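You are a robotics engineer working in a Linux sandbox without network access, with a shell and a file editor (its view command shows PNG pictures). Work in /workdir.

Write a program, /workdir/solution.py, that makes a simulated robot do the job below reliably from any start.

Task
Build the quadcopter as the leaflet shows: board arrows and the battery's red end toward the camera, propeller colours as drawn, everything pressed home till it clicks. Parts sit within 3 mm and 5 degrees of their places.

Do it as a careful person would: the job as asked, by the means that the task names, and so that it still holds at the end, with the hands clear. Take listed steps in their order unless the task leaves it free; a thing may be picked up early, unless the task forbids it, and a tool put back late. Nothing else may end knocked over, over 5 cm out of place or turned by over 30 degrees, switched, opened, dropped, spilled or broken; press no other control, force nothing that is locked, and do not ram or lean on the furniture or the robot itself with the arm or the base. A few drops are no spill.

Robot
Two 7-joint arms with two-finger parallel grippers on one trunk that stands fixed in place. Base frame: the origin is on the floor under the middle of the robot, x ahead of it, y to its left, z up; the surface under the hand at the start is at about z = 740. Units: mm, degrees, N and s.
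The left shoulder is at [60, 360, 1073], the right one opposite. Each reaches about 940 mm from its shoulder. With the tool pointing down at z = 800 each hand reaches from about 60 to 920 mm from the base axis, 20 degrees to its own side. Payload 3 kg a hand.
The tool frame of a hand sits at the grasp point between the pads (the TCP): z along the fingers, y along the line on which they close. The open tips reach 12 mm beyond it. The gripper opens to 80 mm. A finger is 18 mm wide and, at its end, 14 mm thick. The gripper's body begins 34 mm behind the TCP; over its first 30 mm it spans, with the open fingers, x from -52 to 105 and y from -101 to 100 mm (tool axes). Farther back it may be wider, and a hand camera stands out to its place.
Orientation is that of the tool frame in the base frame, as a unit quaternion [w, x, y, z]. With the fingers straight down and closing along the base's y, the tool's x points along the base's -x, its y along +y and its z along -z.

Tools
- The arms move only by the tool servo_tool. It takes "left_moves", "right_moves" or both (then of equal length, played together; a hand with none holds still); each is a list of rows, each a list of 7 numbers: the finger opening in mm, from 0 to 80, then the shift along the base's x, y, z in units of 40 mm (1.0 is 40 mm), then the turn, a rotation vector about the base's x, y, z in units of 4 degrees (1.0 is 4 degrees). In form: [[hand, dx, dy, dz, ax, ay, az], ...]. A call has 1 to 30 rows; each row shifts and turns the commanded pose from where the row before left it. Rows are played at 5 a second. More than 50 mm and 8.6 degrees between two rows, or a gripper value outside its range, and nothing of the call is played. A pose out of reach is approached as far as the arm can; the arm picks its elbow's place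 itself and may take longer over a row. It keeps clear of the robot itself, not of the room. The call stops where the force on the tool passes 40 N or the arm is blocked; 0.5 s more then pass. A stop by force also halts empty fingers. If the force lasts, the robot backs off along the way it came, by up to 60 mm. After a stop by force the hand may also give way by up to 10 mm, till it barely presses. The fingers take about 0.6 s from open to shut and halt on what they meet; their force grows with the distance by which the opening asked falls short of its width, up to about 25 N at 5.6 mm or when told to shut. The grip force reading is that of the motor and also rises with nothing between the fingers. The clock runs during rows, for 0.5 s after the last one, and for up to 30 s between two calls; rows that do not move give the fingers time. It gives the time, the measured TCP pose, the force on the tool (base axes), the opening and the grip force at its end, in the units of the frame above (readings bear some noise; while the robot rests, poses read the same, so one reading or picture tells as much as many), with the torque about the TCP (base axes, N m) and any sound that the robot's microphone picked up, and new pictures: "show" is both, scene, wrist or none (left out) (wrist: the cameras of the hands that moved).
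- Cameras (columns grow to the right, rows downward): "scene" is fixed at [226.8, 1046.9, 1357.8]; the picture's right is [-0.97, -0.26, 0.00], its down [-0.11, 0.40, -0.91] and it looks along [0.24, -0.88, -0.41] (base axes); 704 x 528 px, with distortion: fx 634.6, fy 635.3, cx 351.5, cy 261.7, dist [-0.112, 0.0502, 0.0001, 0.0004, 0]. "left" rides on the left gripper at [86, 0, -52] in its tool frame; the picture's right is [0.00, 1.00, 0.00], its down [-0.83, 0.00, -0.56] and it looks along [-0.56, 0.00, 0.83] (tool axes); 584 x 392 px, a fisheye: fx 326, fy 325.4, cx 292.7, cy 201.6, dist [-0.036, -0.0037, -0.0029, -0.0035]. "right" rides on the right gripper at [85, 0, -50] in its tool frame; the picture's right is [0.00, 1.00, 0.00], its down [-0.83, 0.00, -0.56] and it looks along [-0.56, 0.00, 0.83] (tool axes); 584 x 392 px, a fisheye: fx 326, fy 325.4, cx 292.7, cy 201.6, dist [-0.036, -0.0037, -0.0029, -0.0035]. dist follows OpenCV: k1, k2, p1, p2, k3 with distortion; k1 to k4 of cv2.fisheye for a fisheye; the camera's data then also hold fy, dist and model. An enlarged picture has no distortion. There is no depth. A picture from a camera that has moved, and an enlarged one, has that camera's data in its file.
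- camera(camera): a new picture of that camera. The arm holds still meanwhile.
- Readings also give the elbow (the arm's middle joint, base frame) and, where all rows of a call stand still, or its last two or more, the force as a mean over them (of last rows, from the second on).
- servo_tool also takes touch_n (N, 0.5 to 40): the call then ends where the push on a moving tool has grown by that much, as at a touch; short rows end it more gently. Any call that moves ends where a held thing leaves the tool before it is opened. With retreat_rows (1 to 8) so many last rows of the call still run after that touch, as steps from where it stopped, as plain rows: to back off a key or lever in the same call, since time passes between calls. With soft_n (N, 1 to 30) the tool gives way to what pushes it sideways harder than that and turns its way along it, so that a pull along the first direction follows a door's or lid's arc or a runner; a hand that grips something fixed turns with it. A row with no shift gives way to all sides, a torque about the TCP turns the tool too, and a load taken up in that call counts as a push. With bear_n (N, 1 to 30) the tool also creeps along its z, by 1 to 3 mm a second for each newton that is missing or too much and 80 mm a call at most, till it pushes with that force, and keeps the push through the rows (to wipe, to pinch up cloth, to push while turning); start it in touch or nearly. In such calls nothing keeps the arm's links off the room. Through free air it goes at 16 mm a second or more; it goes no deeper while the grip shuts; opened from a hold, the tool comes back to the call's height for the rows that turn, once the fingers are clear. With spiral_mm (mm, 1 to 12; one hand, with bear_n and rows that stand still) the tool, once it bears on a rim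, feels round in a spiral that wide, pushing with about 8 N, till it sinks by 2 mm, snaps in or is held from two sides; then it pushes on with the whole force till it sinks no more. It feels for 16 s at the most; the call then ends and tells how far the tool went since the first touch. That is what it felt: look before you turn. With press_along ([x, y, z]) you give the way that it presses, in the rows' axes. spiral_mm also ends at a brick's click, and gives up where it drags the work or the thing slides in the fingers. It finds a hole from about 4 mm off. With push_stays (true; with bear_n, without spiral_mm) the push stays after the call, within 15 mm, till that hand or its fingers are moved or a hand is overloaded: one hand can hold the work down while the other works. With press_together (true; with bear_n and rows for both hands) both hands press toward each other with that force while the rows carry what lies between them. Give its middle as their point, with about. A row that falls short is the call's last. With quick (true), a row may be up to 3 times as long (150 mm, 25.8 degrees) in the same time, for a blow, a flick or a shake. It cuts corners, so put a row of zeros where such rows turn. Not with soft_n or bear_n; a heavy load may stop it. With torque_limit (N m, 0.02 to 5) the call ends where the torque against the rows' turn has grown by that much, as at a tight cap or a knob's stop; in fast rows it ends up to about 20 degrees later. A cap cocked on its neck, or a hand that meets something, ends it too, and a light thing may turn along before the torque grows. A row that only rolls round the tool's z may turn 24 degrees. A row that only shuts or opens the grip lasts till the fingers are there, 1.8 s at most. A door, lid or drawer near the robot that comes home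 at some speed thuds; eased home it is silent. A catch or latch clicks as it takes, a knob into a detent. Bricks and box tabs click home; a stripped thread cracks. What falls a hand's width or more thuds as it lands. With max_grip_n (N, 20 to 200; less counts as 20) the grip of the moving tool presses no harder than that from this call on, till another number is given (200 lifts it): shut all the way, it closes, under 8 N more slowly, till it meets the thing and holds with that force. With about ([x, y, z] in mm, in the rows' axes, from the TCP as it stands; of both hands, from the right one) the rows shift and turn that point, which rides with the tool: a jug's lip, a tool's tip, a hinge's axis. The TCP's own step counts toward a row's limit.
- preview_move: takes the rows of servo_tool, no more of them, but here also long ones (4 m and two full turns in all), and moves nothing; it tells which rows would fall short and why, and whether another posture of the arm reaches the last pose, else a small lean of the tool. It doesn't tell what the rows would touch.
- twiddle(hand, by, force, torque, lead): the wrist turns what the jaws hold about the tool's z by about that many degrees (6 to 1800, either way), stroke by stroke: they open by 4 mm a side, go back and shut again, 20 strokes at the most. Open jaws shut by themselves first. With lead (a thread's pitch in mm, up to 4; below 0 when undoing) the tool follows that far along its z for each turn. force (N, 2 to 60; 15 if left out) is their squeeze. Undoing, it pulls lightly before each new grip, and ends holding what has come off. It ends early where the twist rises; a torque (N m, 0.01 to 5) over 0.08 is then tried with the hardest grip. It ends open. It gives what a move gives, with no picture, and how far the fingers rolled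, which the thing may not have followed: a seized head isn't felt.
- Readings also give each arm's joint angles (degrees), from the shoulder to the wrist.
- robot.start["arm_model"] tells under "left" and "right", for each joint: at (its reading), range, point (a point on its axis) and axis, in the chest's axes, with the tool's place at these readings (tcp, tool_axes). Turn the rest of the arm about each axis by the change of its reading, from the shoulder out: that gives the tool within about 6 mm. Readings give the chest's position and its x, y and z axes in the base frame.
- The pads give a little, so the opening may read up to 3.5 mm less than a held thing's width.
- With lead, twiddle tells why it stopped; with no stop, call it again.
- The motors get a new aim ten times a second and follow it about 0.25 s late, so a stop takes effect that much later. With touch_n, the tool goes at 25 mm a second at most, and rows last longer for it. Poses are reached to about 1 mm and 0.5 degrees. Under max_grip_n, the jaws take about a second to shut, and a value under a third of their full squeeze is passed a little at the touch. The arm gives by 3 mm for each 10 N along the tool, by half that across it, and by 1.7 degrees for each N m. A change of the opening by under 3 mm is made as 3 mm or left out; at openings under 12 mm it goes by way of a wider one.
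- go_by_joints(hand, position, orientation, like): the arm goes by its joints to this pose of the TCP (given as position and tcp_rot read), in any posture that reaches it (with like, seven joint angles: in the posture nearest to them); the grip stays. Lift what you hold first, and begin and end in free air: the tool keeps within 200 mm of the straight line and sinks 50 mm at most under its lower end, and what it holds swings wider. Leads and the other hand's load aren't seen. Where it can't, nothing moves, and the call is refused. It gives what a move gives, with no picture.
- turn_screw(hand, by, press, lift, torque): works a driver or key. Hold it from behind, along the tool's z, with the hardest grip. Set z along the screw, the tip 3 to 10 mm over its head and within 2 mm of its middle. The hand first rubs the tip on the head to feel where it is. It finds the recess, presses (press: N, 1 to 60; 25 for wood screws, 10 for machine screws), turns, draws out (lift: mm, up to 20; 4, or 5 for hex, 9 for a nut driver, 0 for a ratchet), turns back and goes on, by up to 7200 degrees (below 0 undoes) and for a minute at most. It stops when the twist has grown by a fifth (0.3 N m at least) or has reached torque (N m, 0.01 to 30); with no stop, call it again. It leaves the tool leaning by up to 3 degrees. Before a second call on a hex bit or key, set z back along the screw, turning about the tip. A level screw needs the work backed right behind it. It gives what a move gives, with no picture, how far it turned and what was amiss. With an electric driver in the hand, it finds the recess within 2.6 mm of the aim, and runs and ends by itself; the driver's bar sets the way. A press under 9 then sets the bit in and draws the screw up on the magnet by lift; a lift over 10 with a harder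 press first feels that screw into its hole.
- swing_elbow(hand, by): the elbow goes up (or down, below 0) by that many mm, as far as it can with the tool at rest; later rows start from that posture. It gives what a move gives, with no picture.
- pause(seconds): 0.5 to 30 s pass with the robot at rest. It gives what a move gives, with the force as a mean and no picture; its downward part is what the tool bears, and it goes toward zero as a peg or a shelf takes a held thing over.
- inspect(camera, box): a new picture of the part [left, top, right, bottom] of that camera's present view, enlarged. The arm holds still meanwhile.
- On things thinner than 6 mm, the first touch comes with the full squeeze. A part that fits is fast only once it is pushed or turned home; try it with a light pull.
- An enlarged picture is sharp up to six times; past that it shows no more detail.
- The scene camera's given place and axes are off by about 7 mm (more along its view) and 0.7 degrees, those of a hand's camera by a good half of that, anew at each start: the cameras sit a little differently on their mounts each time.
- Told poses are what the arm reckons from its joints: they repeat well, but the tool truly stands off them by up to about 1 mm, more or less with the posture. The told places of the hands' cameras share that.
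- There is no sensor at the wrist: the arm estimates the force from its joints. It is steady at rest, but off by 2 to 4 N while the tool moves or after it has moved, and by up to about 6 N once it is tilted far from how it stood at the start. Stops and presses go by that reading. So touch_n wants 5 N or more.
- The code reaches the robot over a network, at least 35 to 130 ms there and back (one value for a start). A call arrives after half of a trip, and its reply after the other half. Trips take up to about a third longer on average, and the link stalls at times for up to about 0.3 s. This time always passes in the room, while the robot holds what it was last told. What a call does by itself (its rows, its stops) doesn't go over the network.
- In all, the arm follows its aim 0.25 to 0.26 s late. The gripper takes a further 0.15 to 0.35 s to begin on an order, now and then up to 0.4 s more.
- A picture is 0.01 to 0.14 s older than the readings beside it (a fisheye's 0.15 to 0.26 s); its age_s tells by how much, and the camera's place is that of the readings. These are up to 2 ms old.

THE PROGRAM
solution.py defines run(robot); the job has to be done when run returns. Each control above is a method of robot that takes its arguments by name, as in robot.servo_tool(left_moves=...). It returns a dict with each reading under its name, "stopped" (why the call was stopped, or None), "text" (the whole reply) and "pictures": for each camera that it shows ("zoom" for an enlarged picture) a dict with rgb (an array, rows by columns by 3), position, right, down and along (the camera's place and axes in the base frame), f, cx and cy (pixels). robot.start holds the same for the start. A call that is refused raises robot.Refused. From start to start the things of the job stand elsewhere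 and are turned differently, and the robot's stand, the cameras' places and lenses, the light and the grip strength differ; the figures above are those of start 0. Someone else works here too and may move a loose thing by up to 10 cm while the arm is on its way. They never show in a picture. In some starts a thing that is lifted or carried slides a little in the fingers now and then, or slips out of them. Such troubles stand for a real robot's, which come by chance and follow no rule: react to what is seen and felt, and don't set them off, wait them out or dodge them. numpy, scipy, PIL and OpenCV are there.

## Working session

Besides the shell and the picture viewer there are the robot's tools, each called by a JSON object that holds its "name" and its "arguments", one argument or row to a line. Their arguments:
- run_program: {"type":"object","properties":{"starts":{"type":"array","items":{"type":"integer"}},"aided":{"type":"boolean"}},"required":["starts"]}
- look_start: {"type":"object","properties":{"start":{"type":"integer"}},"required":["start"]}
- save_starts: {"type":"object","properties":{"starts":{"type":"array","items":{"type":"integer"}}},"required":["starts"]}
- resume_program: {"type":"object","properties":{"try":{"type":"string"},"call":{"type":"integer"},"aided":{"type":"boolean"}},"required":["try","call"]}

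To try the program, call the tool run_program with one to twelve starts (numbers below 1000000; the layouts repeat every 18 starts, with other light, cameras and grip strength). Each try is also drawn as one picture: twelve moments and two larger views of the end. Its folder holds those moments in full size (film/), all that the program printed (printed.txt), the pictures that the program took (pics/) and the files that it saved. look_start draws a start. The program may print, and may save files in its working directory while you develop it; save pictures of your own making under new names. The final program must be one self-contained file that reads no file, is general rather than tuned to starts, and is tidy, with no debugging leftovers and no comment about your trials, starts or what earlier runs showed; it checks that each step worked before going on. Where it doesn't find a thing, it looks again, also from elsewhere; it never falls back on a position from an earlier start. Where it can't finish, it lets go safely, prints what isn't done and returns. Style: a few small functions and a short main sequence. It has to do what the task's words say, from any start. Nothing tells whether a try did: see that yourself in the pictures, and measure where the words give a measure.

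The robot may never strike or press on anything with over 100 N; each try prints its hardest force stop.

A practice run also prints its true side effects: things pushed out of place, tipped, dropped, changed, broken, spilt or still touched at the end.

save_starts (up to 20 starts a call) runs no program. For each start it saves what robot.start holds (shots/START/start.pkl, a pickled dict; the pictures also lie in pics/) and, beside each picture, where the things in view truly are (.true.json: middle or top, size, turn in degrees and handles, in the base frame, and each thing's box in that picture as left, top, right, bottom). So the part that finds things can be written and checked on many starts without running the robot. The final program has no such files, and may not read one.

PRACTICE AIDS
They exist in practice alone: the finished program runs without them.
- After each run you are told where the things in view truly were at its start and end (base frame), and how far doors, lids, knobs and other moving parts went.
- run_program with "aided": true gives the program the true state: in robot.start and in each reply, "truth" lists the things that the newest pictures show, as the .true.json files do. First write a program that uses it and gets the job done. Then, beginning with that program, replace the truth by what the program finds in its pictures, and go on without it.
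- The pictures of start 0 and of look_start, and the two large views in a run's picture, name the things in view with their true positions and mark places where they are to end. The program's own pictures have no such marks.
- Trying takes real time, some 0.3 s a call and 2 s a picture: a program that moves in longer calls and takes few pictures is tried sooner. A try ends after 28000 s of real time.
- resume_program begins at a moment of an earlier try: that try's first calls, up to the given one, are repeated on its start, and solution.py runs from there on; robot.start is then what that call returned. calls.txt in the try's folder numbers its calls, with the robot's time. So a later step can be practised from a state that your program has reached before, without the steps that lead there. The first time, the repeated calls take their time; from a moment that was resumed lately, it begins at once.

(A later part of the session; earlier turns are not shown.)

```bash
cd /workdir/dev; cat p3_vision.py
```

```text
# ---------------------------------------------------------------- pictures and fitting shapes to them

class View:
    """A picture with its lens, the camera's pose, and the (shape, pose) pairs known to stand in the way."""

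    def __init__(self, rgb, lens, T, blockers=()):
        self.rgb, self.lens, self.T, self.blockers = rgb, lens, T, list(blockers)
        self.eye = T[:3, 3]

    def project(self, points):
        q, lens = (np.asarray(points, float) - self.eye) @ self.T[:3, :3], self.lens
        if lens.get("model") == "fisheye":
            off_axis = np.hypot(q[..., :1], q[..., 1:2]) + 1e-9
            theta = np.minimum(np.arctan2(off_axis, q[..., 2:]), 1.25)
            flat = q[..., :2] / off_axis * theta * np.polyval([*lens["dist"][::-1], 1], theta ** 2)
        else:
            flat = q[..., :2] / np.maximum(q[..., 2:], 1e-3)
        return flat * [lens["f"], lens.get("fy", lens["f"])] + [lens["cx"], lens["cy"]]

    def inside(self, pixels, margin=2):
        return np.all((pixels >= margin) & (pixels < np.array(self.rgb.shape[1::-1]) - margin - 1), axis=-1)

    def scale(self, point):
        """Pixels per mm at a point."""
        across = unit(np.cross(point - self.eye, self.T[:3, 1]))
        return np.linalg.norm(self.project(point + across) - self.project(point))

    def sample(self, points, blur=0.0):
        pixels = self.project(points).astype(np.float32)
        rgb = cv2.GaussianBlur(self.rgb, (0, 0), blur) if blur > 0.3 else self.rgb
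        return cv2.remap(rgb, pixels[..., 0], pixels[..., 1], cv2.INTER_LINEAR, borderMode=cv2.BORDER_REPLICATE)

    def hidden(self, points):
        hidden = ~self.inside(self.project(points))
        for shape, T in self.blockers:
            hidden |= shape.hides(apply(inv(T), points), apply(inv(T), self.eye))
        return hidden

    def edges(self, shape, T):
        """The shape's edge points that show here: places, pixels, normals in the picture and weights."""
        found = shape.visible(apply(inv(T), self.eye))
        found = found[~self.hidden(apply(T, shape.points[found]))]
        points, tangents = apply(T, shape.points[found]), shape.tangents[found] @ T[:3, :3].T
        pixels = self.project(points)
        along = unit(self.project(points + 0.1 * tangents) - pixels)
        seen_length = np.linalg.norm(np.cross(tangents, unit(points - self.eye)), axis=1)
        return points, pixels, along[:, ::-1] * [-1, 1], shape.weights[found] * seen_length


def tones(rgb, blur):
    """Colours on a scale on which dark things have as much contrast as light ones."""
    return np.log(cv2.GaussianBlur(rgb.astype(np.float32), (0, 0), blur) + 30)


def edge_offsets(image, pixels, normals, span):
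    """How far along each normal the best edge lies (pixels), and how strong it is (0 to 1)."""
    step = max(0.5, span / 10)
    offsets = np.arange(-np.ceil(span / step) - 2, np.ceil(span / step) + 3) * step
    grid = (pixels[:, None] + offsets[:, None] * normals[:, None]).astype(np.float32)
    profile = cv2.remap(image, grid[..., 0], grid[..., 1], cv2.INTER_CUBIC, borderMode=cv2.BORDER_REPLICATE)
    slope = np.linalg.norm(profile[:, 2:] - profile[:, :-2], axis=2) / step / 2
    before, here, after = slope[:, :-2], slope[:, 1:-1], slope[:, 2:]
    strength = np.where((here > before) & (here >= after), here ** 2 / (here ** 2 + 0.035 ** 2), 0)
    best = np.argmax(strength * np.sqrt(here) * np.exp(-2 * (offsets[2:-2] / span) ** 2), 1)
    a, b, c, strength = (v[np.arange(len(best)), best] for v in (before, here, after, strength))
    return offsets[2:-2][best] + step * np.clip((a - c) / (2 * (a - 2 * b + c) - 1e-9), -1, 1), strength


def refine(views, shape, start, slack, spans=(2.0, 1.2, 0.7, 0.4)):
    """Fits a shape's pose to the edges in the views.  slack tells how far it may be from the start (mm along
    and degrees about the base's axes).  Gives the pose and the share of the shape's edges that were found."""
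    scaled = np.kron(np.eye(2), start[:3, :3]) / np.r_[slack[:3], np.radians(slack[3:])][:, None]
    T, stiffness = start, scaled.T @ scaled
    for span in spans:
        reach = [max(span * view.scale(apply(T, shape.middle)), 1.5) for view in views]
        images = [tones(view.rgb, max(0.7, r / 6)) for view, r in zip(views, reach)]
        for _ in range(2):
            rows, hits, total = [], 0.0, 1e-9
            for view, image, r in zip(views, images, reach):
                points, pixels, normals, weights = view.edges(shape, T)
                if len(points) < 10:
                    continue
                offsets, strength = edge_offsets(image, pixels, normals, r)
                nudged = [apply(T @ twist(1e-3 * e) @ inv(T), points) for e in np.eye(6)]
                slopes = np.stack([np.sum((view.project(p) - pixels) * normals, 1) for p in nudged], 1) * 1e3
                rows.append(np.c_[slopes / r, offsets / r, weights * strength])
                hits += np.sum(weights * strength * (np.abs(offsets) < 0.6 * r))
                total += weights.sum()
            if not rows:
                return T, 0.0
            slopes, offsets, weights = np.split(np.vstack(rows), [6, 7], axis=1)
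            step = np.zeros(6)
            for width in (1.0, 0.7, 0.5, 0.5):
                weighted = (slopes * weights / (1 + ((offsets - slopes @ step[:, None]) / width) ** 2) ** 2).T
                step = np.linalg.solve(weighted @ slopes + stiffness,
                                       weighted @ offsets[:, 0] - stiffness @ untwist(inv(start) @ T))
            T = T @ twist(step)
    return T, hits / total


def edge_field(view, centre, size, detail):
    """A small undistorted view aimed at a point, and the direction of the edges in it (as doubled angles)."""
    half, distance = int(size * detail) + 4, np.linalg.norm(centre - view.eye)
    along = unit(centre - view.eye)
    right = unit(np.cross(view.T[:3, 1], along))
    T = np.eye(4)
    T[:3] = np.c_[right, np.cross(along, right), along, view.eye]
    grid = np.stack(np.meshgrid(*[np.arange(-half, half + 1) / detail] * 2), -1)
    rgb = view.sample(centre + grid @ T[:3, :2].T, blur=0.4 * view.scale(centre) / detail)
    image = tones(rgb, 0.8)
    dx, dy = (cv2.Sobel(image, cv2.CV_32F, *order) / 8 for order in ((1, 0), (0, 1)))
    xx, yy, xy = (np.sum(product, 2) for product in (dx * dx, dy * dy, dx * dy))
    field = np.dstack([xx - yy, 2 * xy]) / (xx + yy + 0.08 ** 2)[..., None]
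    return View(rgb, dict(f=detail * distance, cx=half, cy=half), T), field.astype(np.float32)


def search(view, shape, guesses, reach, detail=2.0, level=True):
    """Slides each guessed pose by up to reach mm (level, or else across the line of sight) to where its edges
    match the picture best.  Gives (score, pose) pairs, the best first."""
    centres = np.array([apply(T, shape.middle) for T in guesses])
    centre = centres.mean(0)
    size = 1.15 * shape.radius + np.linalg.norm(centres - centre, axis=1).max() + reach
    aimed, field = edge_field(view, centre, size, detail)
    margin, found = int(np.ceil(reach * detail)), []
    for T, middle in zip(guesses, centres):
        points, pixels, normals, weights = view.edges(shape, T)
        if len(points) < 10:
            continue
        cells = np.clip(np.round(aimed.project(points)).astype(int) - margin, 0, len(field) - 2 * margin - 1)
        turn = np.arctan2(*(aimed.T[:3, 0] @ view.T[:3, :2])[::-1])
        doubled = 2 * (np.arctan2(normals[:, 1], normals[:, 0]) - turn)
        template = np.zeros((len(field) - 2 * margin,) * 2 + (2,), np.float32)
        np.add.at(template, (cells[:, 1], cells[:, 0]), weights[:, None] * np.c_[np.cos(doubled), np.sin(doubled)])
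        _, score, _, best = cv2.minMaxLoc(cv2.matchTemplate(field, template, cv2.TM_CCORR))
        ray = middle + aimed.T[:3, :2] @ (np.array(best) - margin) / detail - view.eye
        spot = view.eye + (ray * (middle[2] - view.eye[2]) / ray[2] if level else ray)
        found.append((score / weights.sum(), pose(*(spot - middle)) @ T))
    return sorted(found, key=lambda match: -match[0])


def slack_of(kind):
    """How loosely a part's resting pose is known: it lies level, except for the aerial."""
    return [3, 3, 1, 2, 2, 3] if kind is AERIAL else [3, 3, 0.4, 0.2, 0.2, 3]


def turned(T, shape, yaws):
    """The pose turned about the upright through the shape's middle."""
    middle = apply(T, shape.middle)
    return [pose(*middle, yaw) @ shift(-middle) @ T for yaw in yaws]


def locate(view, shape, guesses, reach, slack, level=True, detail=2.0):
    """The best fit from any of the guesses: (pose, support)."""
    matches = search(view, shape, guesses, reach, detail, level)[:2]
    return max([(guesses[0], 0.0)] + [refine([view], shape, T, slack) for _, T in matches], key=lambda fit: fit[1])


def facing_right(view, kind, T):
    """From 1 where the arrow or the coloured end shows as this pose has it, to -1 where it is the other way round."""
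    if not kind.light:
        return 0.0
    light, dark = view.sample(apply(T, [kind.light, np.multiply(kind.light, [-1, -1, 1])]))[..., 1].mean(1) + 10
    return np.tanh(2 * np.log(light / dark))


def identify(view, kind, spot, reach, like=None, shape=None):
    """The likeliest (pose, support) of a part whose coloured patch shows near a spot, turned any way or
    roughly like a given pose."""
    shape, best = shape or kind.shape, (None, 0.0)
    for rank, rest in enumerate(kind.rests):
        patch = apply(rest, kind.patch[:3])
        place = view.eye + (spot - view.eye) * (TABLE + patch[2] - view.eye[2]) / (spot - view.eye)[2]
        yaws = np.arange(0, (*kind.turns, 360)[1] if kind is not AERIAL else 360, 7.5)
        if like is not None:
            turn = like[:2, :3] @ rest[:2, :3].T
            yaws = heading([turn[0, 0] + turn[1, 1], turn[1, 0] - turn[0, 1]]) + np.arange(-15, 16, 5)
        matches = search(view, shape, [pose(*place, yaw) @ shift(-patch) @ rest for yaw in yaws[:1 if kind is MOTOR else None]],
                         reach, np.clip(36 / shape.radius, 0.4, 2))
        for _ in range(4):
            if matches and matches[0][0] > 0.1:
                start = matches[0][1]
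                T, support = refine([view], shape, start, slack_of(kind), np.geomspace(1.5 + shape.radius / 40, 0.45, 4))
                best = max(best, (T, support + 0.1 * min(facing_right(view, kind, T) - 0.3, 0) - 0.02 * rank), key=lambda fit: fit[1])
                matches = [match for match in matches if angle(match[1][:3, 1], start[:3, 1]) > 40 and match[0] > 0.6 * matches[0][0]]
        if best[1] > 0.74:
            break
    return best


# ---------------------------------------------------------------- colours

CORNER, EXTENT = np.array([150, -900]), (1100, 1700)      # the stretch of the room that is mapped
CELLS = np.dstack([*(np.mgrid[:EXTENT[0]:2, :EXTENT[1]:2] + CORNER[:, None, None] + 0.5),
                   np.full(np.divide(EXTENT, 2).astype(int), TABLE + 12)])
ANY, MAT = (-99, 999), (60, 79, 65)
# The ranges of hue, saturation and brightness against the surroundings.
COLOURS = dict(red=[(-15, 15), (0.3, 1), ANY], orange=[(15, 42), (0.6, 1), ANY], yellow=[(42, 70), (0.35, 1), ANY],
               green=[(85, 128), (0.38, 1), ANY], blue=[(188, 216), (0.45, 1), ANY], purple=[(240, 310), (0.12, 1), ANY],
               black=[ANY, (0, 0.2), (0, 0.72)], white=[ANY, (0, 0.22), (1.25, 99)], mat=[(100, 170), (0.12, 0.4), ANY],
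               wood=[(24, 46), (0.33, 0.68), ANY], slate=[(190, 218), (0.2, 0.5), ANY], navy=[(218, 250), (0.45, 1), ANY])


class Chart:
    """A picture laid flat on the table in cells of 2 mm, its colours set right by the green of the mat."""

    def __init__(self, view):
        coarse = CELLS[::5, ::5]
        hidden = view.hidden(coarse.reshape(-1, 3)).reshape(coarse.shape[:2]).astype(np.uint8)
        self.shown = cv2.resize(cv2.dilate(hidden, np.ones((3, 3))), CELLS.shape[1::-1]) == 0
        self.steep = angle(view.eye - CELLS, np.array([0, 0, 1.0])) < 50
        rgb = view.sample(CELLS, 0.6).astype(np.float32)
        mat = rgb[self.shown & (np.hypot(CELLS[..., 0] - 600, CELLS[..., 1]) < 330)]
        mat = np.vstack([mat[(mat[:, 1] > 1.05 * mat[:, 0]) & (mat[:, 1] > 1.02 * mat[:, 2])], MAT])
        hue, saturation, self.value = cv2.split(cv2.cvtColor(rgb * np.float32(MAT / np.median(mat, 0)), cv2.COLOR_RGB2HSV))
        surroundings = cv2.medianBlur(np.clip(self.value, 1, 255).astype(np.uint8), 91)
        self.features = (hue + 40) % 360 - 40, saturation, self.value / surroundings

    def mask(self, colour):
        return self.shown & np.all([(f >= low) & (f <= high) for f, (low, high) in zip(self.features, COLOURS[colour])], 0)

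    def spots(self, kind):
        """Where patches of this kind's colour and size lie on or near the mat, the clearest first."""
        mask, size = np.float32(self.mask(kind.colour)), kind.patch[3]
        heat = cv2.GaussianBlur(mask, (0, 0), size / 2) - 1.5 * cv2.GaussianBlur(mask, (0, 0), size * 1.1)
        heat *= self.steep & (cv2.blur(np.float32(self.mask("mat")), (131, 131)) > 0.06)
        peaks = (heat >= cv2.dilate(heat, np.ones((2 * size + 1,) * 2))) & (heat > max(0.025, 0.4 * heat.max()))
        return CELLS[peaks][np.argsort(-heat[peaks])]


def stretches(mask, size):
    """The parts of a mask that have room for a square of this size (mm)."""
    return cv2.morphologyEx(np.uint8(mask), cv2.MORPH_OPEN, np.ones((size // 4 * 2 + 1,) * 2)) > 0


def read_ground(charts):
    """From all charts: the bare mat, the heights of the peg boards and of what stands round the mat (leaflets
    lean back, all else is upright), and the y values taken up by a wall."""
    mat = stretches(np.any([chart.mask("mat") for chart in charts], 0), 16)
    rim = max(cv2.findContours(np.uint8(mat), cv2.RETR_EXTERNAL, cv2.CHAIN_APPROX_SIMPLE)[0], key=cv2.contourArea)
    inner = cv2.fillConvexPoly(np.zeros(mat.shape, np.uint8), np.int32(cv2.boxPoints(cv2.minAreaRect(rim))), 1) > 0
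    table = [stretches(cv2.medianBlur(np.uint8(chart.mask("mat") | chart.mask("wood") | chart.mask("slate")), 7), 44)
             for chart in charts]
    shown = np.any([chart.shown for chart in charts], 0)
    boards = inner & ~mat & (cv2.dilate(np.uint8(stretches(inner & ~mat, 76)), np.ones((17, 17))) > 0)
    upright = stretches(shown & np.all([chart.mask("navy") | ~chart.shown for chart in charts], 0), 50)
    labels = cv2.connectedComponents(np.uint8(stretches(~np.any(table, 0) & ~mat & ~boards & (CELLS[..., 0] > 520), 110)))[1]
    leaning = np.isin(labels, labels[-1]) & (labels > 0)
    wall = leaning[190:330].all(0)
    heights = 2.75 * np.cumsum(leaning, 0) + 12 * (leaning | boards) + 320 * (upright | wall)
    heights = cv2.resize(np.float32(np.minimum(heights, 320)), EXTENT[::-1], interpolation=cv2.INTER_NEAREST)
    return mat, TABLE + heights, CELLS[0, wall, 1]
```

```bash
cd /workdir/dev; cat p4_arm.py p5_room.py
```

```text
# ---------------------------------------------------------------- the arms

GIVE = 0.6                # mm by which the aim runs ahead of a pressing hand for each newton
TOOL = pose(pitch=180)    # A hand's pose is that of its TCP with z up the fingers and x away from the camera.


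def camera_pose(picture):
    T = shift(picture["position"])
    T[:3, :3] = Rotation.from_matrix(np.c_[picture["right"], picture["down"], picture["along"]]).as_matrix()
    return T


class Linkage:
    """The geometry of an arm: what it can reach, and how its joints follow the hand."""

    def __init__(self, start, side):
        model, chest = start["arm_model"][side], np.array(start["chest position"])
        self.sign, self.zero, self.range = 1 if side == "left" else -1, np.array(model["at"]), np.array(model["range"])
        self.pivots, self.axes = model["point"] + chest, unit(np.array(model["axis"]))
        self.tcp = shift(model["tcp"] + chest)
        self.tcp[:3, :3] = np.transpose(model["tool_axes"])
        self.shoulder = self.pivots[0]
        self.upper, self.fore = np.linalg.norm(self.pivots[[3, 4]] - self.pivots[[0, 3]], axis=1)

    def posture(self, T):
        """With the elbow up: the reach to spare, the wrist's bend and roll, and the places of wrist and elbow."""
        up = T[:3, 2]
        knuckle = T[:3, 3] + 207 * up
        forearm = unit((knuckle - self.shoulder) * [1, 1, 0])
        for _ in range(5):
            out = unit(forearm - up * (forearm @ up))
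            wrist = knuckle - 88 * out
            span = np.linalg.norm(wrist - self.shoulder)
            ahead = (wrist - self.shoulder) / span
            over = unit([0, 0, 1] - ahead * ahead[2])
            dip = np.arccos(min((self.fore ** 2 + span ** 2 - self.upper ** 2) / (2 * self.fore * span), 1))
            forearm = ahead * np.cos(dip + 0.211) - over * np.sin(dip + 0.211)
        elbow = wrist - self.fore * (ahead * np.cos(dip) - over * np.sin(dip))
        bend = angle(forearm, -up) * np.sign(out[:2] @ ahead[:2])
        roll = self.sign * np.degrees(np.arctan2(np.cross(out, T[:3, 0]) @ up, out @ T[:3, 0]))
        return self.upper + self.fore - span, bend, (roll + 225) % 360 - 225, wrist, elbow

    def ease(self, T):
        """How far the pose is inside the arm's limits; below 0 it is out of bounds."""
        spare, bend, roll, _, _ = self.posture(T)
        return min(spare - 2, 470 - spare, 3 * min(bend - 11, 150 - bend, 111 - roll, roll + 201))

    def coordinates(self, T):
        """x, y, z, yaw, pitch and roll, the yaw counted the way round that the wrist can go."""
        yaw, pitch, roll = Rotation.from_matrix(T[:3, :3]).as_euler("ZYX", degrees=True)
        _, _, turn, wrist, _ = self.posture(T)
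        near = heading(wrist - self.shoulder) + self.sign * turn
        return np.array([*T[:3, 3], near + (yaw - near + 180) % 360 - 180, pitch, roll])

    def between(self, a, b, stride, turn=7.0):
        a, b = self.coordinates(a), self.coordinates(b)
        count = int(max(np.linalg.norm((b - a)[:3]) / stride, np.abs(b - a)[3:].sum() / turn)) + 1
        return [pose(*(a + (b - a) * k / count)) for k in range(1, count + 1)]

    def skeleton(self, joints):
        """The hand's pose, the elbow's place and the Jacobian (m, radians) at these joint angles."""
        T, pivots, axes = np.eye(4), [], []
        for pivot, axis, turn in zip(self.pivots, self.axes, np.radians(joints - self.zero)):
            pivots.append(apply(T, pivot))
            axes.append(T[:3, :3] @ axis)
            T = T @ shift(pivot) @ twist([0, 0, 0, *axis * turn]) @ shift(-pivot)
        T = T @ self.tcp @ TOOL
        return T, pivots[3], np.c_[np.cross(axes, T[:3, 3] - pivots) / 1000, axes].T

    def follow(self, joints, goal, swing=0.0):
        """The joint angles after a short step to a pose, and after a swing of the elbow by a few degrees."""
        for wish in (swing, 0):
            T, _, jacobian = self.skeleton(joints)
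            free = np.radians([0, 0, wish, 0, 0, 0, 0])
            error = np.r_[(goal - T)[:3, 3] / 1000, untwist(goal @ inv(T))[3:]] - jacobian @ free
            step = free + jacobian.T @ np.linalg.solve(jacobian @ jacobian.T + 1e-4 * np.eye(6), error)
            joints = np.clip(joints + np.degrees(step), *self.range.T)
        return joints

    def safe_steps(self, joints, path, room):
        """How many of the poses it can follow before the elbow strays, or passes the room that it has to its
        side, or a joint nears its stop."""
        for count, T in enumerate(path):
            joints = self.follow(joints, T)
            elbow = self.skeleton(joints)[1]
            if (self.sign * elbow[1] > room or np.linalg.norm(elbow - self.posture(T)[4]) > 170
                    or np.min((joints[:, None] - self.range) * [1, -1]) < 1.5):
                return count
        return len(path)

    def swings(self, joints, T):
        """Series of postures that swing the elbow farther and farther while the hand stays at its pose."""
        for swing in (-8, 8):
            series = [joints]
            for _ in range(9):
                series = series + [reduce(lambda q, _: self.follow(q, T, swing), range(3), series[-1])]
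                yield series[1:]


class Arm(Linkage):
    """One arm of the robot: where it is, where it was told to be, and its camera."""

    def __init__(self, robot, side):
        super().__init__(robot.start, side)
        self.robot, self.side, self.sounds = robot, side, ""
        self.read(robot.start)
        self.aim, self.opening, self.strained, self.room = self.T, 80.0, False, 405.0
        self.rest = pose(430, 380 * self.sign, 1130)
        self.lens = {key: value for key, value in robot.start["pictures"][side].items() if key != "rgb"}
        self.mount, self.correction, self.calibrated = inv(self.T) @ camera_pose(self.lens), np.eye(4), False

    def read(self, reply):
        self.T = shift(reply[self.side + "_position"])
        self.T[:3, :3] = Rotation.from_quat(np.roll(reply[self.side + "_tcp_rot"], -1)).as_matrix() @ TOOL[:3, :3]
        self.width, self.joints = reply[self.side + "_grip_width"], np.array(reply[self.side + "_joint angles"])
        self.force = np.array(reply[self.side + "_wrist_force"])  #dev
        self.sounds += str(reply.get("heard") or "")

    def play(self, path, opening=None, **limits):
        """Goes through the poses, one row each.  Tells whether nothing stopped it."""
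        self.opening = self.opening if opening is None else min(float(opening), 80.0)
        while path:
            path = self.between(self.aim, path[0], 46, 8.4)[:-1] + path
            poses, path = [self.aim] + path[:30], path[30:]
            rows = [[self.opening, *((b - a)[:3, 3] / 40).tolist(), *(np.degrees(untwist(b @ inv(a))[3:]) / 4).tolist()]
                    for a, b in zip(poses, poses[1:])]
            reply = self.robot.servo_tool(**{self.side + "_moves": rows}, **limits)
            self.read(reply)
            miss, moved = untwist(inv(poses[-1]) @ self.T), np.any(np.abs(rows)[:, 1:] > 1e-6)
            tell(self, reply, miss, limits)  #dev
            if reply["stopped"] or "bear_n" in limits:
                self.aim, self.strained = self.T, "bear_n" in limits
                return False
            trust = 0 if limits or not moved else 1 if self.strained else 0.35
            self.aim, self.strained = poses[-1] @ twist(trust * miss), self.strained and not moved
        return True

    def move(self, *goals, stride=40.0, **options):
        """Goes through the poses in straight lines, and comes to rest."""
        path = [self.aim]
        for goal in goals:
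            path += self.between(path[-1], goal, stride)
        return self.play(path[1:] + path[-1:], **options)

    def settle(self, goal):
        """Goes to a pose nearby, and once more while it stands off sideways."""
        for _ in range(3):
            if not self.move(goal, stride=15, **({"touch_n": 9} if goal[2, 3] < self.T[2, 3] - 3 else {})):
                return False
            if np.linalg.norm((self.T - goal)[:2, 3]) < 0.5:
                break
        return True

    def grip(self, opening):
        self.move(opening=opening)

    def press(self, force):
        """Presses down.  The push leans toward the shoulder, because the loaded arm strays outward."""
        way = unit(0.3 * unit((self.shoulder - self.T[:3, 3]) * [1, 1, 0]) - [0, 0, 1])
        if force <= 30:
            self.play([self.aim] * 7, bear_n=force, press_along=way.tolist())
            self.aim = shift(GIVE * force * way) @ self.T
        else:
            self.move(pose(z=1) @ self.T, stride=6)
            self.move(shift(17 * way) @ self.aim, stride=0.6, touch_n=force)

    def feel(self):
        """Feels round in a small spiral for the hole that the held part has missed."""
        self.play([self.aim] * 3, bear_n=7, spiral_mm=3, press_along=[0, 0, -1])

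    def clicked(self):
        """Whether something has snapped in, and not popped out again, since the sounds were last cleared."""
        return self.sounds.rfind("snap") > self.sounds.rfind("pop")

    def swing(self, series):
        """Swings the elbow through a series of postures."""
        position, turn = self.T[:3, 3].tolist(), np.roll(Rotation.from_matrix((self.T @ TOOL)[:3, :3]).as_quat(), 1).tolist()
        try:
            for joints in series[::-2][::-1]:
                self.read(self.robot.go_by_joints(hand=self.side, position=position, orientation=turn, like=joints.tolist()))
                trace("swing", self.side, joints, self.joints, self.T[:3, 3] - position)  #dev
        except self.robot.Refused as refusal:
            trace("swing refused", refusal)  #dev
            self.read(self.robot.swing_elbow(hand=self.side, by=300))
        self.aim = self.T

    def view(self, blockers=()):
        """The camera's view as it stands, without a picture."""
        return View(np.zeros((392, 584, 3), np.uint8), self.lens, self.T @ self.mount @ self.correction, blockers)

    def picture(self, points=None, blockers=()):
        """A new picture; with points, enlarged to show just them."""
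        if points is None:
            picture = self.robot.camera(camera=self.side)["pictures"][self.side]
        else:
            pixels = np.clip(self.view().project(points), 0, [584, 392])
            middle = np.clip((pixels.min(0) + pixels.max(0)) / 2, 35, [549, 357])
            half = np.maximum(np.ptp(pixels, axis=0) / 2, 35)
            box = np.r_[np.maximum(middle - half, 0), np.minimum(middle + half, [584, 392])]
            picture = self.robot.inspect(camera=self.side, box=[int(v) for v in box])["pictures"]["zoom"]
        told = camera_pose(picture)
        self.T = told @ inv(self.mount)
        return View(picture["rgb"], picture, told @ self.correction, [(hand_shape(self.width), self.T), *blockers])

    def facing(self, point, yaw, pitch, distance):
        """The pose from which the camera looks straight at a point."""
        T = pose(yaw=yaw, pitch=pitch)
        return shift(point - apply(T @ self.mount, [0, 0, distance])) @ T

# ---------------------------------------------------------------- keeping clear of things

def sheet(x, y, z, step=4.0):
    """Points on a box given by its (low, high) ranges: its underside and its four sides."""
    axes = [np.linspace(low, high, int((high - low) / step) + 2) for low, high in (x, y, z)]
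    grid = np.stack(np.meshgrid(*axes), -1).reshape(-1, 3)
    return grid[np.isin(grid[:, 0], x) | np.isin(grid[:, 1], y) | (grid[:, 2] == z[0])]


FINGER = np.vstack([sheet((-9, 9), (0, 15), (-9, 6), 3), sheet((-6.5, 6.5), (0, 15), (-12, -11), 3),
                    sheet((-11, 11), (4, 22), (8, 14)), sheet((-12, 12), (0, 29), (20, 30))])
BODY = np.vstack([sheet((-22, 22), (-104, 104), (31, 40), 8), sheet((-34, 34), (-106, 106), (55, 110), 14),
                  sheet((24, 55), (-17, 17), (38, 78), 8), sheet((-92, -72), (-17, 17), (31, 40), 8),
                  sheet((-108, -30), (-17, 17), (46, 76), 8), sheet((-50, 50), (-85, 85), (110, 160), 25),
                  sheet((-55, 55), (-55, 55), (160, 290), 28)])
PLAY = 11    # how much wider than a part the fingers open
JOINT = lathe([(35, -50), (55, -28), (62, 0)], corners=10)


def hand_points(opening):
    finger = FINGER + [0, opening / 2, 0]
    return np.vstack([finger, finger * [1, -1, 1], BODY])


def arm_points(arm, T, *riders):
    """Points on the forearm, and those that ride on the hand, for a pose of the hand."""
    wrist, elbow = arm.posture(T)[3:]
    return np.vstack([apply(T, np.vstack(riders))] + [JOINT + wrist + (elbow - wrist) * k for k in (0, 0.2, 0.4)])


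class Relief:
    """The height of whatever stands on the table, in cells of 1 mm."""

    def __init__(self, ground, solids):
        heights = np.full(EXTENT, TABLE, np.float32)
        for solid in sorted(solids, key=lambda solid: solid[:, 2].max()):
            footprint = cv2.convexHull(np.round(solid[:, 1::-1] - CORNER[::-1]).astype(np.int32))
            cv2.fillConvexPoly(heights, footprint, float(solid[:, 2].max()))
        heights = np.maximum(heights, ground)
        self.heights = {margin: cv2.dilate(heights, np.ones((2 * margin + 1,) * 2, np.uint8)) for margin in (1, 6)}
        self.costs = {}

    def under(self, points, margin=1):
        cells = np.clip(np.round(points[..., :2] - CORNER).astype(int), 0, np.array(EXTENT) - 1)
        return self.heights[margin][cells[..., 0], cells[..., 1]]

    def clearance(self, points, margin=1):
        """How far the points could sink before one of them comes within the margin of something."""
        return np.min(points[:, 2] - self.under(points, margin))

    def cost(self, arm, T, width):
        """How awkward a pose of the hand round something so wide is; infinite where the arm can't take it."""
        key = arm.side, width, *np.round(T[:3] * [50, 50, 50, 2]).ravel()
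        if key not in self.costs:
            self.costs[key], ease = np.inf, min(arm.ease(T), arm.ease(pose(z=50) @ T))
            points = arm_points(arm, T, hand_points(width), hand_points(min(width + PLAY, 80))) if ease > 0 else None
            if ease > 0 and self.clearance(points) > 0.2:
                self.costs[key] = (lean_cost(T) + max(0, 30 - ease) + 12 * (self.clearance(points, 6) < 0.2)
                                   + 0.04 * abs(arm.posture(T)[2] + 45))
        return self.costs[key]


def lean_cost(T):
    return 0.03 * np.degrees(np.arccos(min(T[2, 2], 1))) ** 2


def solids_at(shape, T):
    return [apply(T, solid) for solid in shape.solids + shape.lines]


class Piece:
    """A loose part and where it lies."""

    def __init__(self, kind, T):
        self.kind, self.T = kind, T


class Bench:
    """What is known of the table: the frame with the parts in it, the loose pieces, and what else stands there."""

    def __init__(self, arms):
        self.arms, self.frame, self.built = arms, None, FRAME.shape
        self.steps, self.fitted, self.loose, self.held = [list(step) for step in STEPS], [], [], None
        self.mat, self.ground, self.unpressed = None, TABLE, None

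    def seats(self):
        """The (kind, seat) pairs still open in the leaflet's present step."""
        return next((step for step in self.steps if step), [])

    def missing(self, kind):
        wanted = sum(other is kind for step in self.steps for other, _ in step)
        return wanted - sum(piece.kind is kind for piece in self.loose)

    def fit(self, kind, seat):
        self.seats()[:] = [(other, T) for other, T in self.seats() if not np.allclose(T[:3, 3], seat[:3, 3])]
        self.fitted.append((kind, seat))
        self.unpressed = kind, seat
        self.built = Shape(self.built.solids + [apply(seat, solid) for solid in kind.shape.solids],
                           self.built.lines + [apply(seat, line) for line in kind.shape.lines], 1.5)

    def clicked(self):
        return any(arm.clicked() for arm in self.arms)

    def relief(self, without=None):
        solids = [] if self.frame is None else solids_at(self.built, self.frame)
        for piece in self.loose:
            solids += solids_at(piece.kind.shape, piece.T) if piece is not without else []
        return Relief(self.ground, solids)

    def claimed(self, point):
        """Whether a known part lies at this point."""
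        known = [(piece.kind, piece.T) for piece in self.loose] + [(kind, self.frame @ T) for kind, T in self.fitted]
        return any(np.linalg.norm((apply(T, kind.patch[:3]) - point)[:2]) < kind.patch[3] + 8 for kind, T in known)
```

```bash
cd /workdir/dev; cat p6_plan.py; cat devlog.py e10.py; cat res.sh mk.sh brief.sh
```

```text
# ---------------------------------------------------------------- planning grasps and ways

TILTS = (0, 12, -12, 21, -21, 27, -27, 33, 40)


class Grasp:
    """An arm's hold on a piece: the hand's pose in the piece's own frame (G), and the width between the pads."""

    def __init__(self, arm, piece, G, width):
        self.arm, self.piece, self.G, self.width = arm, piece, G, width

    def cost(self, relief, T):
        return relief.cost(self.arm, T @ self.G, self.width)

    def load(self):
        """The piece's corners in the hand's frame."""
        return apply(inv(self.G), self.piece.kind.shape.points)


def grasps(arms, piece, holds, skew=0):
    """The ways to take a piece by these holds, the upright ones first; with a skew the fingers close at a slant."""
    corners = apply(piece.T, piece.kind.shape.points)
    for tilt, (point, line, width, tip), flip in itertools.product(TILTS, holds, (0, 180)):
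        line, pad, a = piece.T[:3, :3] @ line, apply(piece.T, point), np.radians(abs(tilt))
        floor = corners[np.linalg.norm((corners - pad)[:, :2], axis=1) < width / 2 + 20, 2].min()
        if abs(line[2]) < 0.2:
            pad[2] = max(pad[2], floor + tip + 9 * (np.cos(a) + np.sin(a)))
            hand = pose(*pad, heading(line) - 90 + flip + skew, tilt) @ pose(z=3)
            span = (width + 18 * np.sin(np.radians(abs(skew)))) / np.cos(np.radians(skew))
            yield from (Grasp(arm, piece, inv(piece.T) @ hand, span) for arm in arms if span < 74)


def best_turn(relief, grasp, frame, seat):
    """The cost and the seat, turned the way that suits the hand best."""
    seats = [seat @ pose(yaw=turn) for turn in grasp.piece.kind.turns]
    return min(((grasp.cost(relief, frame @ turned), turned) for turned in seats), key=lambda option: option[0])


def plan_direct(bench, piece, seat):
    """The cheapest (cost, grasp, seat) that brings a piece to its seat in one go."""
    relief, best = bench.relief(piece), (np.inf, None, None)
    for grasp in grasps(bench.arms, piece, piece.kind.holds):
        if lean_cost(piece.T @ grasp.G) < best[0] and grasp.cost(relief, piece.T) < best[0]:
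            cost, turned = best_turn(relief, grasp, bench.frame, seat)
            best = min(best, (cost + grasp.cost(relief, piece.T), grasp, turned), key=lambda option: option[0])
    return best


def free_spots(bench, relief, radius):
    """Bare places on the mat, those that both hands reach best first."""
    spots = sorted(itertools.product(range(380, 740, 30), range(-330, 340, 30)), key=lambda s: np.hypot(s[0] - 480, s[1]))
    disc = np.vstack([ring(r, TABLE + 1) for r in np.linspace(0, radius, 9)])
    return [spot for spot in spots if relief.clearance(disc + [*spot, 0], 6) > 0
            and np.mean(bench.mat[tuple(np.int32((disc[:, :2] + spot - CORNER).T / 2))]) > 0.9]


def laid_at(piece, spot, yaw):
    """The piece's pose when it is moved to a spot on the table and turned."""
    middle, floor = apply(piece.T, piece.kind.shape.middle), apply(piece.T, piece.kind.shape.corners)[:, 2].min()
    return pose(*spot, TABLE, yaw) @ pose(*-middle[:2], -floor) @ piece.T


def plan_relay(bench, piece, seat):
    """The cheapest (cost, grasp, pose) that puts a piece down where it can then be taken for its seat."""
    relief, kind, best = bench.relief(piece), piece.kind, (np.inf, None, None)

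    def cheapest(options):
        return sorted((option for option in options if option[0] < np.inf), key=lambda option: option[0])[:10]

    firsts = []
    for skew in (0, 12, 24, 34):
        firsts = firsts or cheapest((grasp.cost(relief, piece.T) + extra, grasp) for side in {skew, -skew}
                                    for holds, extra in ((kind.holds, 0), (kind.spare, 25))
                                    for grasp in grasps(bench.arms, piece, holds, side))
    seconds = cheapest((best_turn(relief, grasp, bench.frame, seat)[0], grasp) for grasp in grasps(bench.arms, piece, kind.holds))
    for count, spot in enumerate(free_spots(bench, relief, kind.shape.radius + 18) if firsts and seconds else []):
        for yaw in range(0, 360, 30):
            T = laid_at(piece, spot, yaw)
            onward = min(cost + grasp.cost(relief, T) for cost, grasp in seconds) + 20
            if onward < best[0]:
                best = min(best, *((onward + cost + grasp.cost(relief, T), grasp, T) for cost, grasp in firsts),
                           key=lambda option: option[0])
        if count > 3 and best[0] < np.inf:
            break
    return best


def plan_press(bench, kind, seat):
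    """The cost, the arm and the hand's pose on the frame in which the finger tips stand on a fitted part."""
    relief, top, options = bench.relief(), apply(bench.frame @ seat, [0, 0, kind.top]), []
    for arm, tilt, yaw in itertools.product(bench.arms, TILTS[:5], range(0, 360, 15)):
        T = pose(*top, heading(bench.frame[:3, 0]) + yaw, tilt) @ pose(-5 * np.sign(tilt), 0, 12)
        detour = np.linalg.norm((T - arm.T)[:3, 3]) / 10 + np.linalg.norm(untwist(inv(T) @ arm.T)[3:]) * 15
        options.append((relief.cost(arm, pose(z=2) @ T, 12) + lean_cost(T) + detour, arm, inv(bench.frame) @ T))
    return min(options, key=lambda option: option[0])


def way_over(arm, relief, stops, riders, gap):
    """Poses in short steps through the stops, raised where need be to stay the gap over everything."""
    path = stops[:1] + [T for a, b in zip(stops, stops[1:]) for T in arm.between(a, b, 11, 2.8)]
    clouds = [arm_points(arm, T, *riders) for T in path]
    room = np.array([max(relief.clearance(cloud, 6), relief.clearance(cloud) - 50) for cloud in clouds])
    room = np.minimum(room, [cloud[:, 2].min() - TABLE - 24 for cloud in clouds])
    level, index = np.array([T[2, 3] for T in path]), np.arange(len(path))
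    apart = np.maximum(np.abs(index - index[:, None]) - 2, 0)
    heights = np.max(np.minimum(level + np.maximum(gap - room, 0), 1200) - 9 * apart, 1)
    return [shift([0, 0, max(0, high - low)]) @ T for T, high, low in zip(path, heights, level)]


def walk(arm, path, opening):
    """Follows a path in free air.  Where the elbow would stray too far it is swung back first, or else the
    arm feels its way."""
    for lead in (4, 3, 2, 1, 0):
        count = arm.safe_steps(arm.joints, path, arm.room)
        if count == len(path):
            return arm.play(path, opening)
        if not arm.play(path[:max(count - lead, 0)], opening):
            return False
        path = path[max(count - lead, 0):]
        series = max(arm.swings(arm.joints, arm.aim), key=lambda series: (
            arm.safe_steps(series[-1], [arm.aim] + path, arm.room - 10), -abs(series[-1][2])))
        if arm.safe_steps(series[-1], [arm.aim] + path, arm.room) > arm.safe_steps(arm.joints, path, arm.room) + 1:
            trace("walk", arm.side, count, len(path), len(series), desc(arm.aim), arm.joints, series[-1])  #dev
            arm.swing(series)
    trace("UNSAFE", arm.side, arm.safe_steps(arm.joints, path, arm.room), arm.safe_steps(arm.joints, path, 999), len(path), desc(arm.aim), desc(path[-1]), arm.joints)  #dev
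    cramped = arm.safe_steps(arm.joints, path, arm.room) < arm.safe_steps(arm.joints, path, np.inf)
    return arm.play(path, opening, **({"touch_n": 15} if cramped else {}))


def travel(arm, relief, goal, load=None, opening=None):
    """Brings the hand to a pose in free air, low with a load."""
    riders = [hand_points(max(arm.width, opening or 0))] + ([] if load is None else [load])
    gap, pace, ways = (25, 3, []) if load is None else (12, 2, [])
    for pull in (0, 0.3, 0.6):
        inner = [pose(*pull * ([440, 60 * arm.sign] - T[:2, 3])) @ T for T in (arm.aim, goal) if pull]
        path = way_over(arm, relief, [arm.aim, *inner, goal], riders, gap)
        ways.append((max(T[2, 3] for T in path) + 80 * pull - 20 * min(0, *map(arm.ease, path)), path))
    path = min(ways, key=lambda way: way[0])[1]
    path = arm.between(arm.aim, path[0], 11 * pace) + path[pace::pace] + path[-1:] + arm.between(path[-1], goal, 11 * pace)
    if not walk(arm, path + [goal], opening):
        raise Astray("the hand was stopped on its way", arm.T[:3, 3])


# ---- development logging
import pickle as _pk, time as _time
np.set_printoptions(precision=2, suppress=True, linewidth=170)
LOG=[]; SPY=[None]
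def desc(T): return np.r_[T[:3,3],Rotation.from_matrix(T[:3,:3]).as_euler('ZYX',degrees=True)]
class Spy:
    def __init__(s,r): s._r=r; s.start=r.start; s.Refused=r.Refused; s.n=0; s.truth={}; s.clock=0; s.note(r.start); SPY[0]=s
    def note(s,rep):
        if rep.get('truth'): s.truth=rep['truth']
        s.clock=rep.get('clock',s.clock)
    def __getattr__(s,name):
        f=getattr(s._r,name)
        def g(**k):
            rep=f(**k); s.n+=1; s.note(rep)
            return rep
        return g
def trace(*a):
    if SPY[0] is None: return print(*a)
    with open('trace.txt','a') as f: print(f'[{SPY[0].n:3d} {SPY[0].clock:5.0f}s]',*a,file=f)
def tell(arm,reply,miss,limits):
    ref=getattr(arm,'ref',None)
    if reply['stopped'] or reply.get('heard') or 'bear_n' in limits or ref is not None or np.linalg.norm(miss[:3])>2:
        extra=[l for l in reply['text'].split('\n') if not l.startswith(('left','right','chest','clock','stops so far'))]
        trace('   ',arm.side[0],{k:v for k,v in limits.items() if k!='press_along'},'d',(arm.T-ref)[:3,3] if ref is not None else '', 'miss',miss[:3],'F',arm.force,'w',arm.width,extra)
def note(tag,view,support,T,start,arm,**k):
    if tag!='survey': trace('  ',tag,round(support,2),'' if T is None else desc(T) if start is T else desc(inv(start)@T))
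    LOG.append(dict(tag=tag,n=SPY[0].n,png=cv2.imencode('.jpg',view.rgb,[cv2.IMWRITE_JPEG_QUALITY,97])[1],lens={a:b for a,b in view.lens.items() if a!='rgb'},T=view.T,fit=T,start=start,support=support,hand=arm.T,width=arm.width,side=arm.side,**k))
def savelog(): _pk.dump(LOG,open('log.pkl','wb'))
def from_truth(bench,things):
    K={'green':GREEN,'purple':PURPLE,'black':CAMERA,'yellow':BATTERY,'red':CANOPY,'white':AERIAL,'orange':ORANGE,'blue':BLUE}
    for t in things:
        n=t['name']; x,y,z=t['centre']
        if 'frame' in n: bench.frame=pose(x,y,740,t['yaw'])@pose(4); continue
        k=MOTOR if n=='quadcopter motor' else K.get(n.split()[0])
        if k is None or 'peg' in n or 'leaflet' in n: continue
        T=pose(x,y,round(t['foot_top_z'][0]),t['yaw'])
        if k is CAMERA: T=T@pose(-5.5)
        if k is AERIAL: T=pose(x,y,747.2,t["yaw"]-97,85.3)@pose(z=-35.1)
        bench.loose.append(Piece(k,T))
def shot_truth(s):
    import json; T={}
    for c in ['scene','left','right']:
        for t in json.load(open(f'/workdir/shots/{s}/pics/000_{c}.true.json'))['things']: T[(t['name'],tuple(t['centre']))]=t
    return list(T.values())
MOST=4
def save_state(b):
    A=[{k:v for k,v in a.__dict__.items() if k!='robot'} for a in b.arms]
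    _pk.dump(dict(arms=A,frame=b.frame,fitted=[(k.name,S) for k,S in b.fitted],loose=[(p.kind.name,p.T) for p in b.loose],mat=np.packbits(b.mat),ground=cv2.imencode('.png',np.uint16(b.ground))[1]),open(f'state_{SPY[0].n}.pkl','wb'))
def load_state(robot,path):
    d=_pk.load(open(path,'rb')); K={k.name:k for k in KINDS}; arms=[]
    for a in d['arms']: arm=Arm.__new__(Arm); arm.__dict__.update(a); arm.robot=robot; arm.rest=pose(430,380*arm.sign,1130); arms.append(arm)
    b=Bench(arms); b.frame=d['frame']; b.loose=[Piece(K[n],T) for n,T in d['loose']]; b.mat=np.unpackbits(d['mat'])[:550*850].reshape(550,850)>0; b.ground=np.float32(cv2.imdecode(d['ground'],-1))
    for n,S in d['fitted']:
        b.steps.sort(key=lambda st:not any(k.name==n for k,_ in st)); b.fit(K[n],S)
    b.steps.sort(key=lambda st:[i for i,s in enumerate(STEPS) if not st or any(k is st[0][0] for k,_ in s)][0])
    b.unpressed=None
    return b


MOST=8
def leaflet(robot):
    p=robot.start['pictures']['scene']; v=View(p['rgb'],p,camera_pose(p))
    px=np.clip(v.project([(x,y,z) for x,z in((860,740),(1150,1010)) for y in(-300,330)]),0,[704,528])
    robot.inspect(camera='scene',box=[int(a) for a in np.r_[px.min(0),px.max(0)]])
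def run(robot):
    robot=Spy(robot); b=Bench([Arm(robot,'left'),Arm(robot,'right')])
    try:
        for a in b.arms: a.move(pose(*a.T[:2,3],1120),a.rest)
        leaflet(robot)
        build(b); use(b,None)
        print('left',[k.name for st in b.steps for k,_ in st],'cpu',round(_time.process_time()))
    finally: savelog()
#!/bin/bash
# res.sh RUN CALL [MOST]: build a solution that goes on from a saved state
cat > e11.py <<F


MOST=${3:-1}
def run(robot):
    robot=Spy(robot); robot.n=$2; b=load_state(robot,'/workdir/runs/$1/state_$2.pkl')
    try:
        build(b); use(b,None)
        print('left',[k.name for st in b.steps for k,_ in st],'cpu',round(_time.process_time()))
    finally: savelog()
F
./mk.sh e11.py
#!/bin/bash
cd /workdir/dev; cat p[0-9]_*.py devlog.py $1 > ../solution.py; python3 -c "import ast;ast.parse(open('/workdir/solution.py').read())"
#!/bin/bash
# one line for each step of a run, and all that went wrong
for r in "$@"; do echo "## $r"; cat /workdir/runs/$r*/trace.txt | ./sq.sh | awk '
/== /{if(s)print s; s=$0; n=0; next}
/TROUBLE|UNSAFE|leant|left the tool|blocked|refused|40 N|thud|pop|crack/{print s; s="   !! "$0; next}
/stop.*touch/&&/touch_n.: 6/{split($0,a,"d \\["); split(a[2],b,"]"); split(b[1],c," "); s=s" |"c[3]; next}
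/spiral/{split($0,a,"d \\["); split(a[2],b,"]"); s=s" @"b[1]}
/snap/{match($0,/_n.: [0-9]+/); s=s" snap"substr($0,RSTART+5,RLENGTH-5); next}
/result/{s=s" => "$(NF-2)" "$(NF-1); next}
END{print s}' | sed -E 's/ \[[-0-9. ]*\]( \[[-0-9. ]*\])//' | cut -c1-170; done
```

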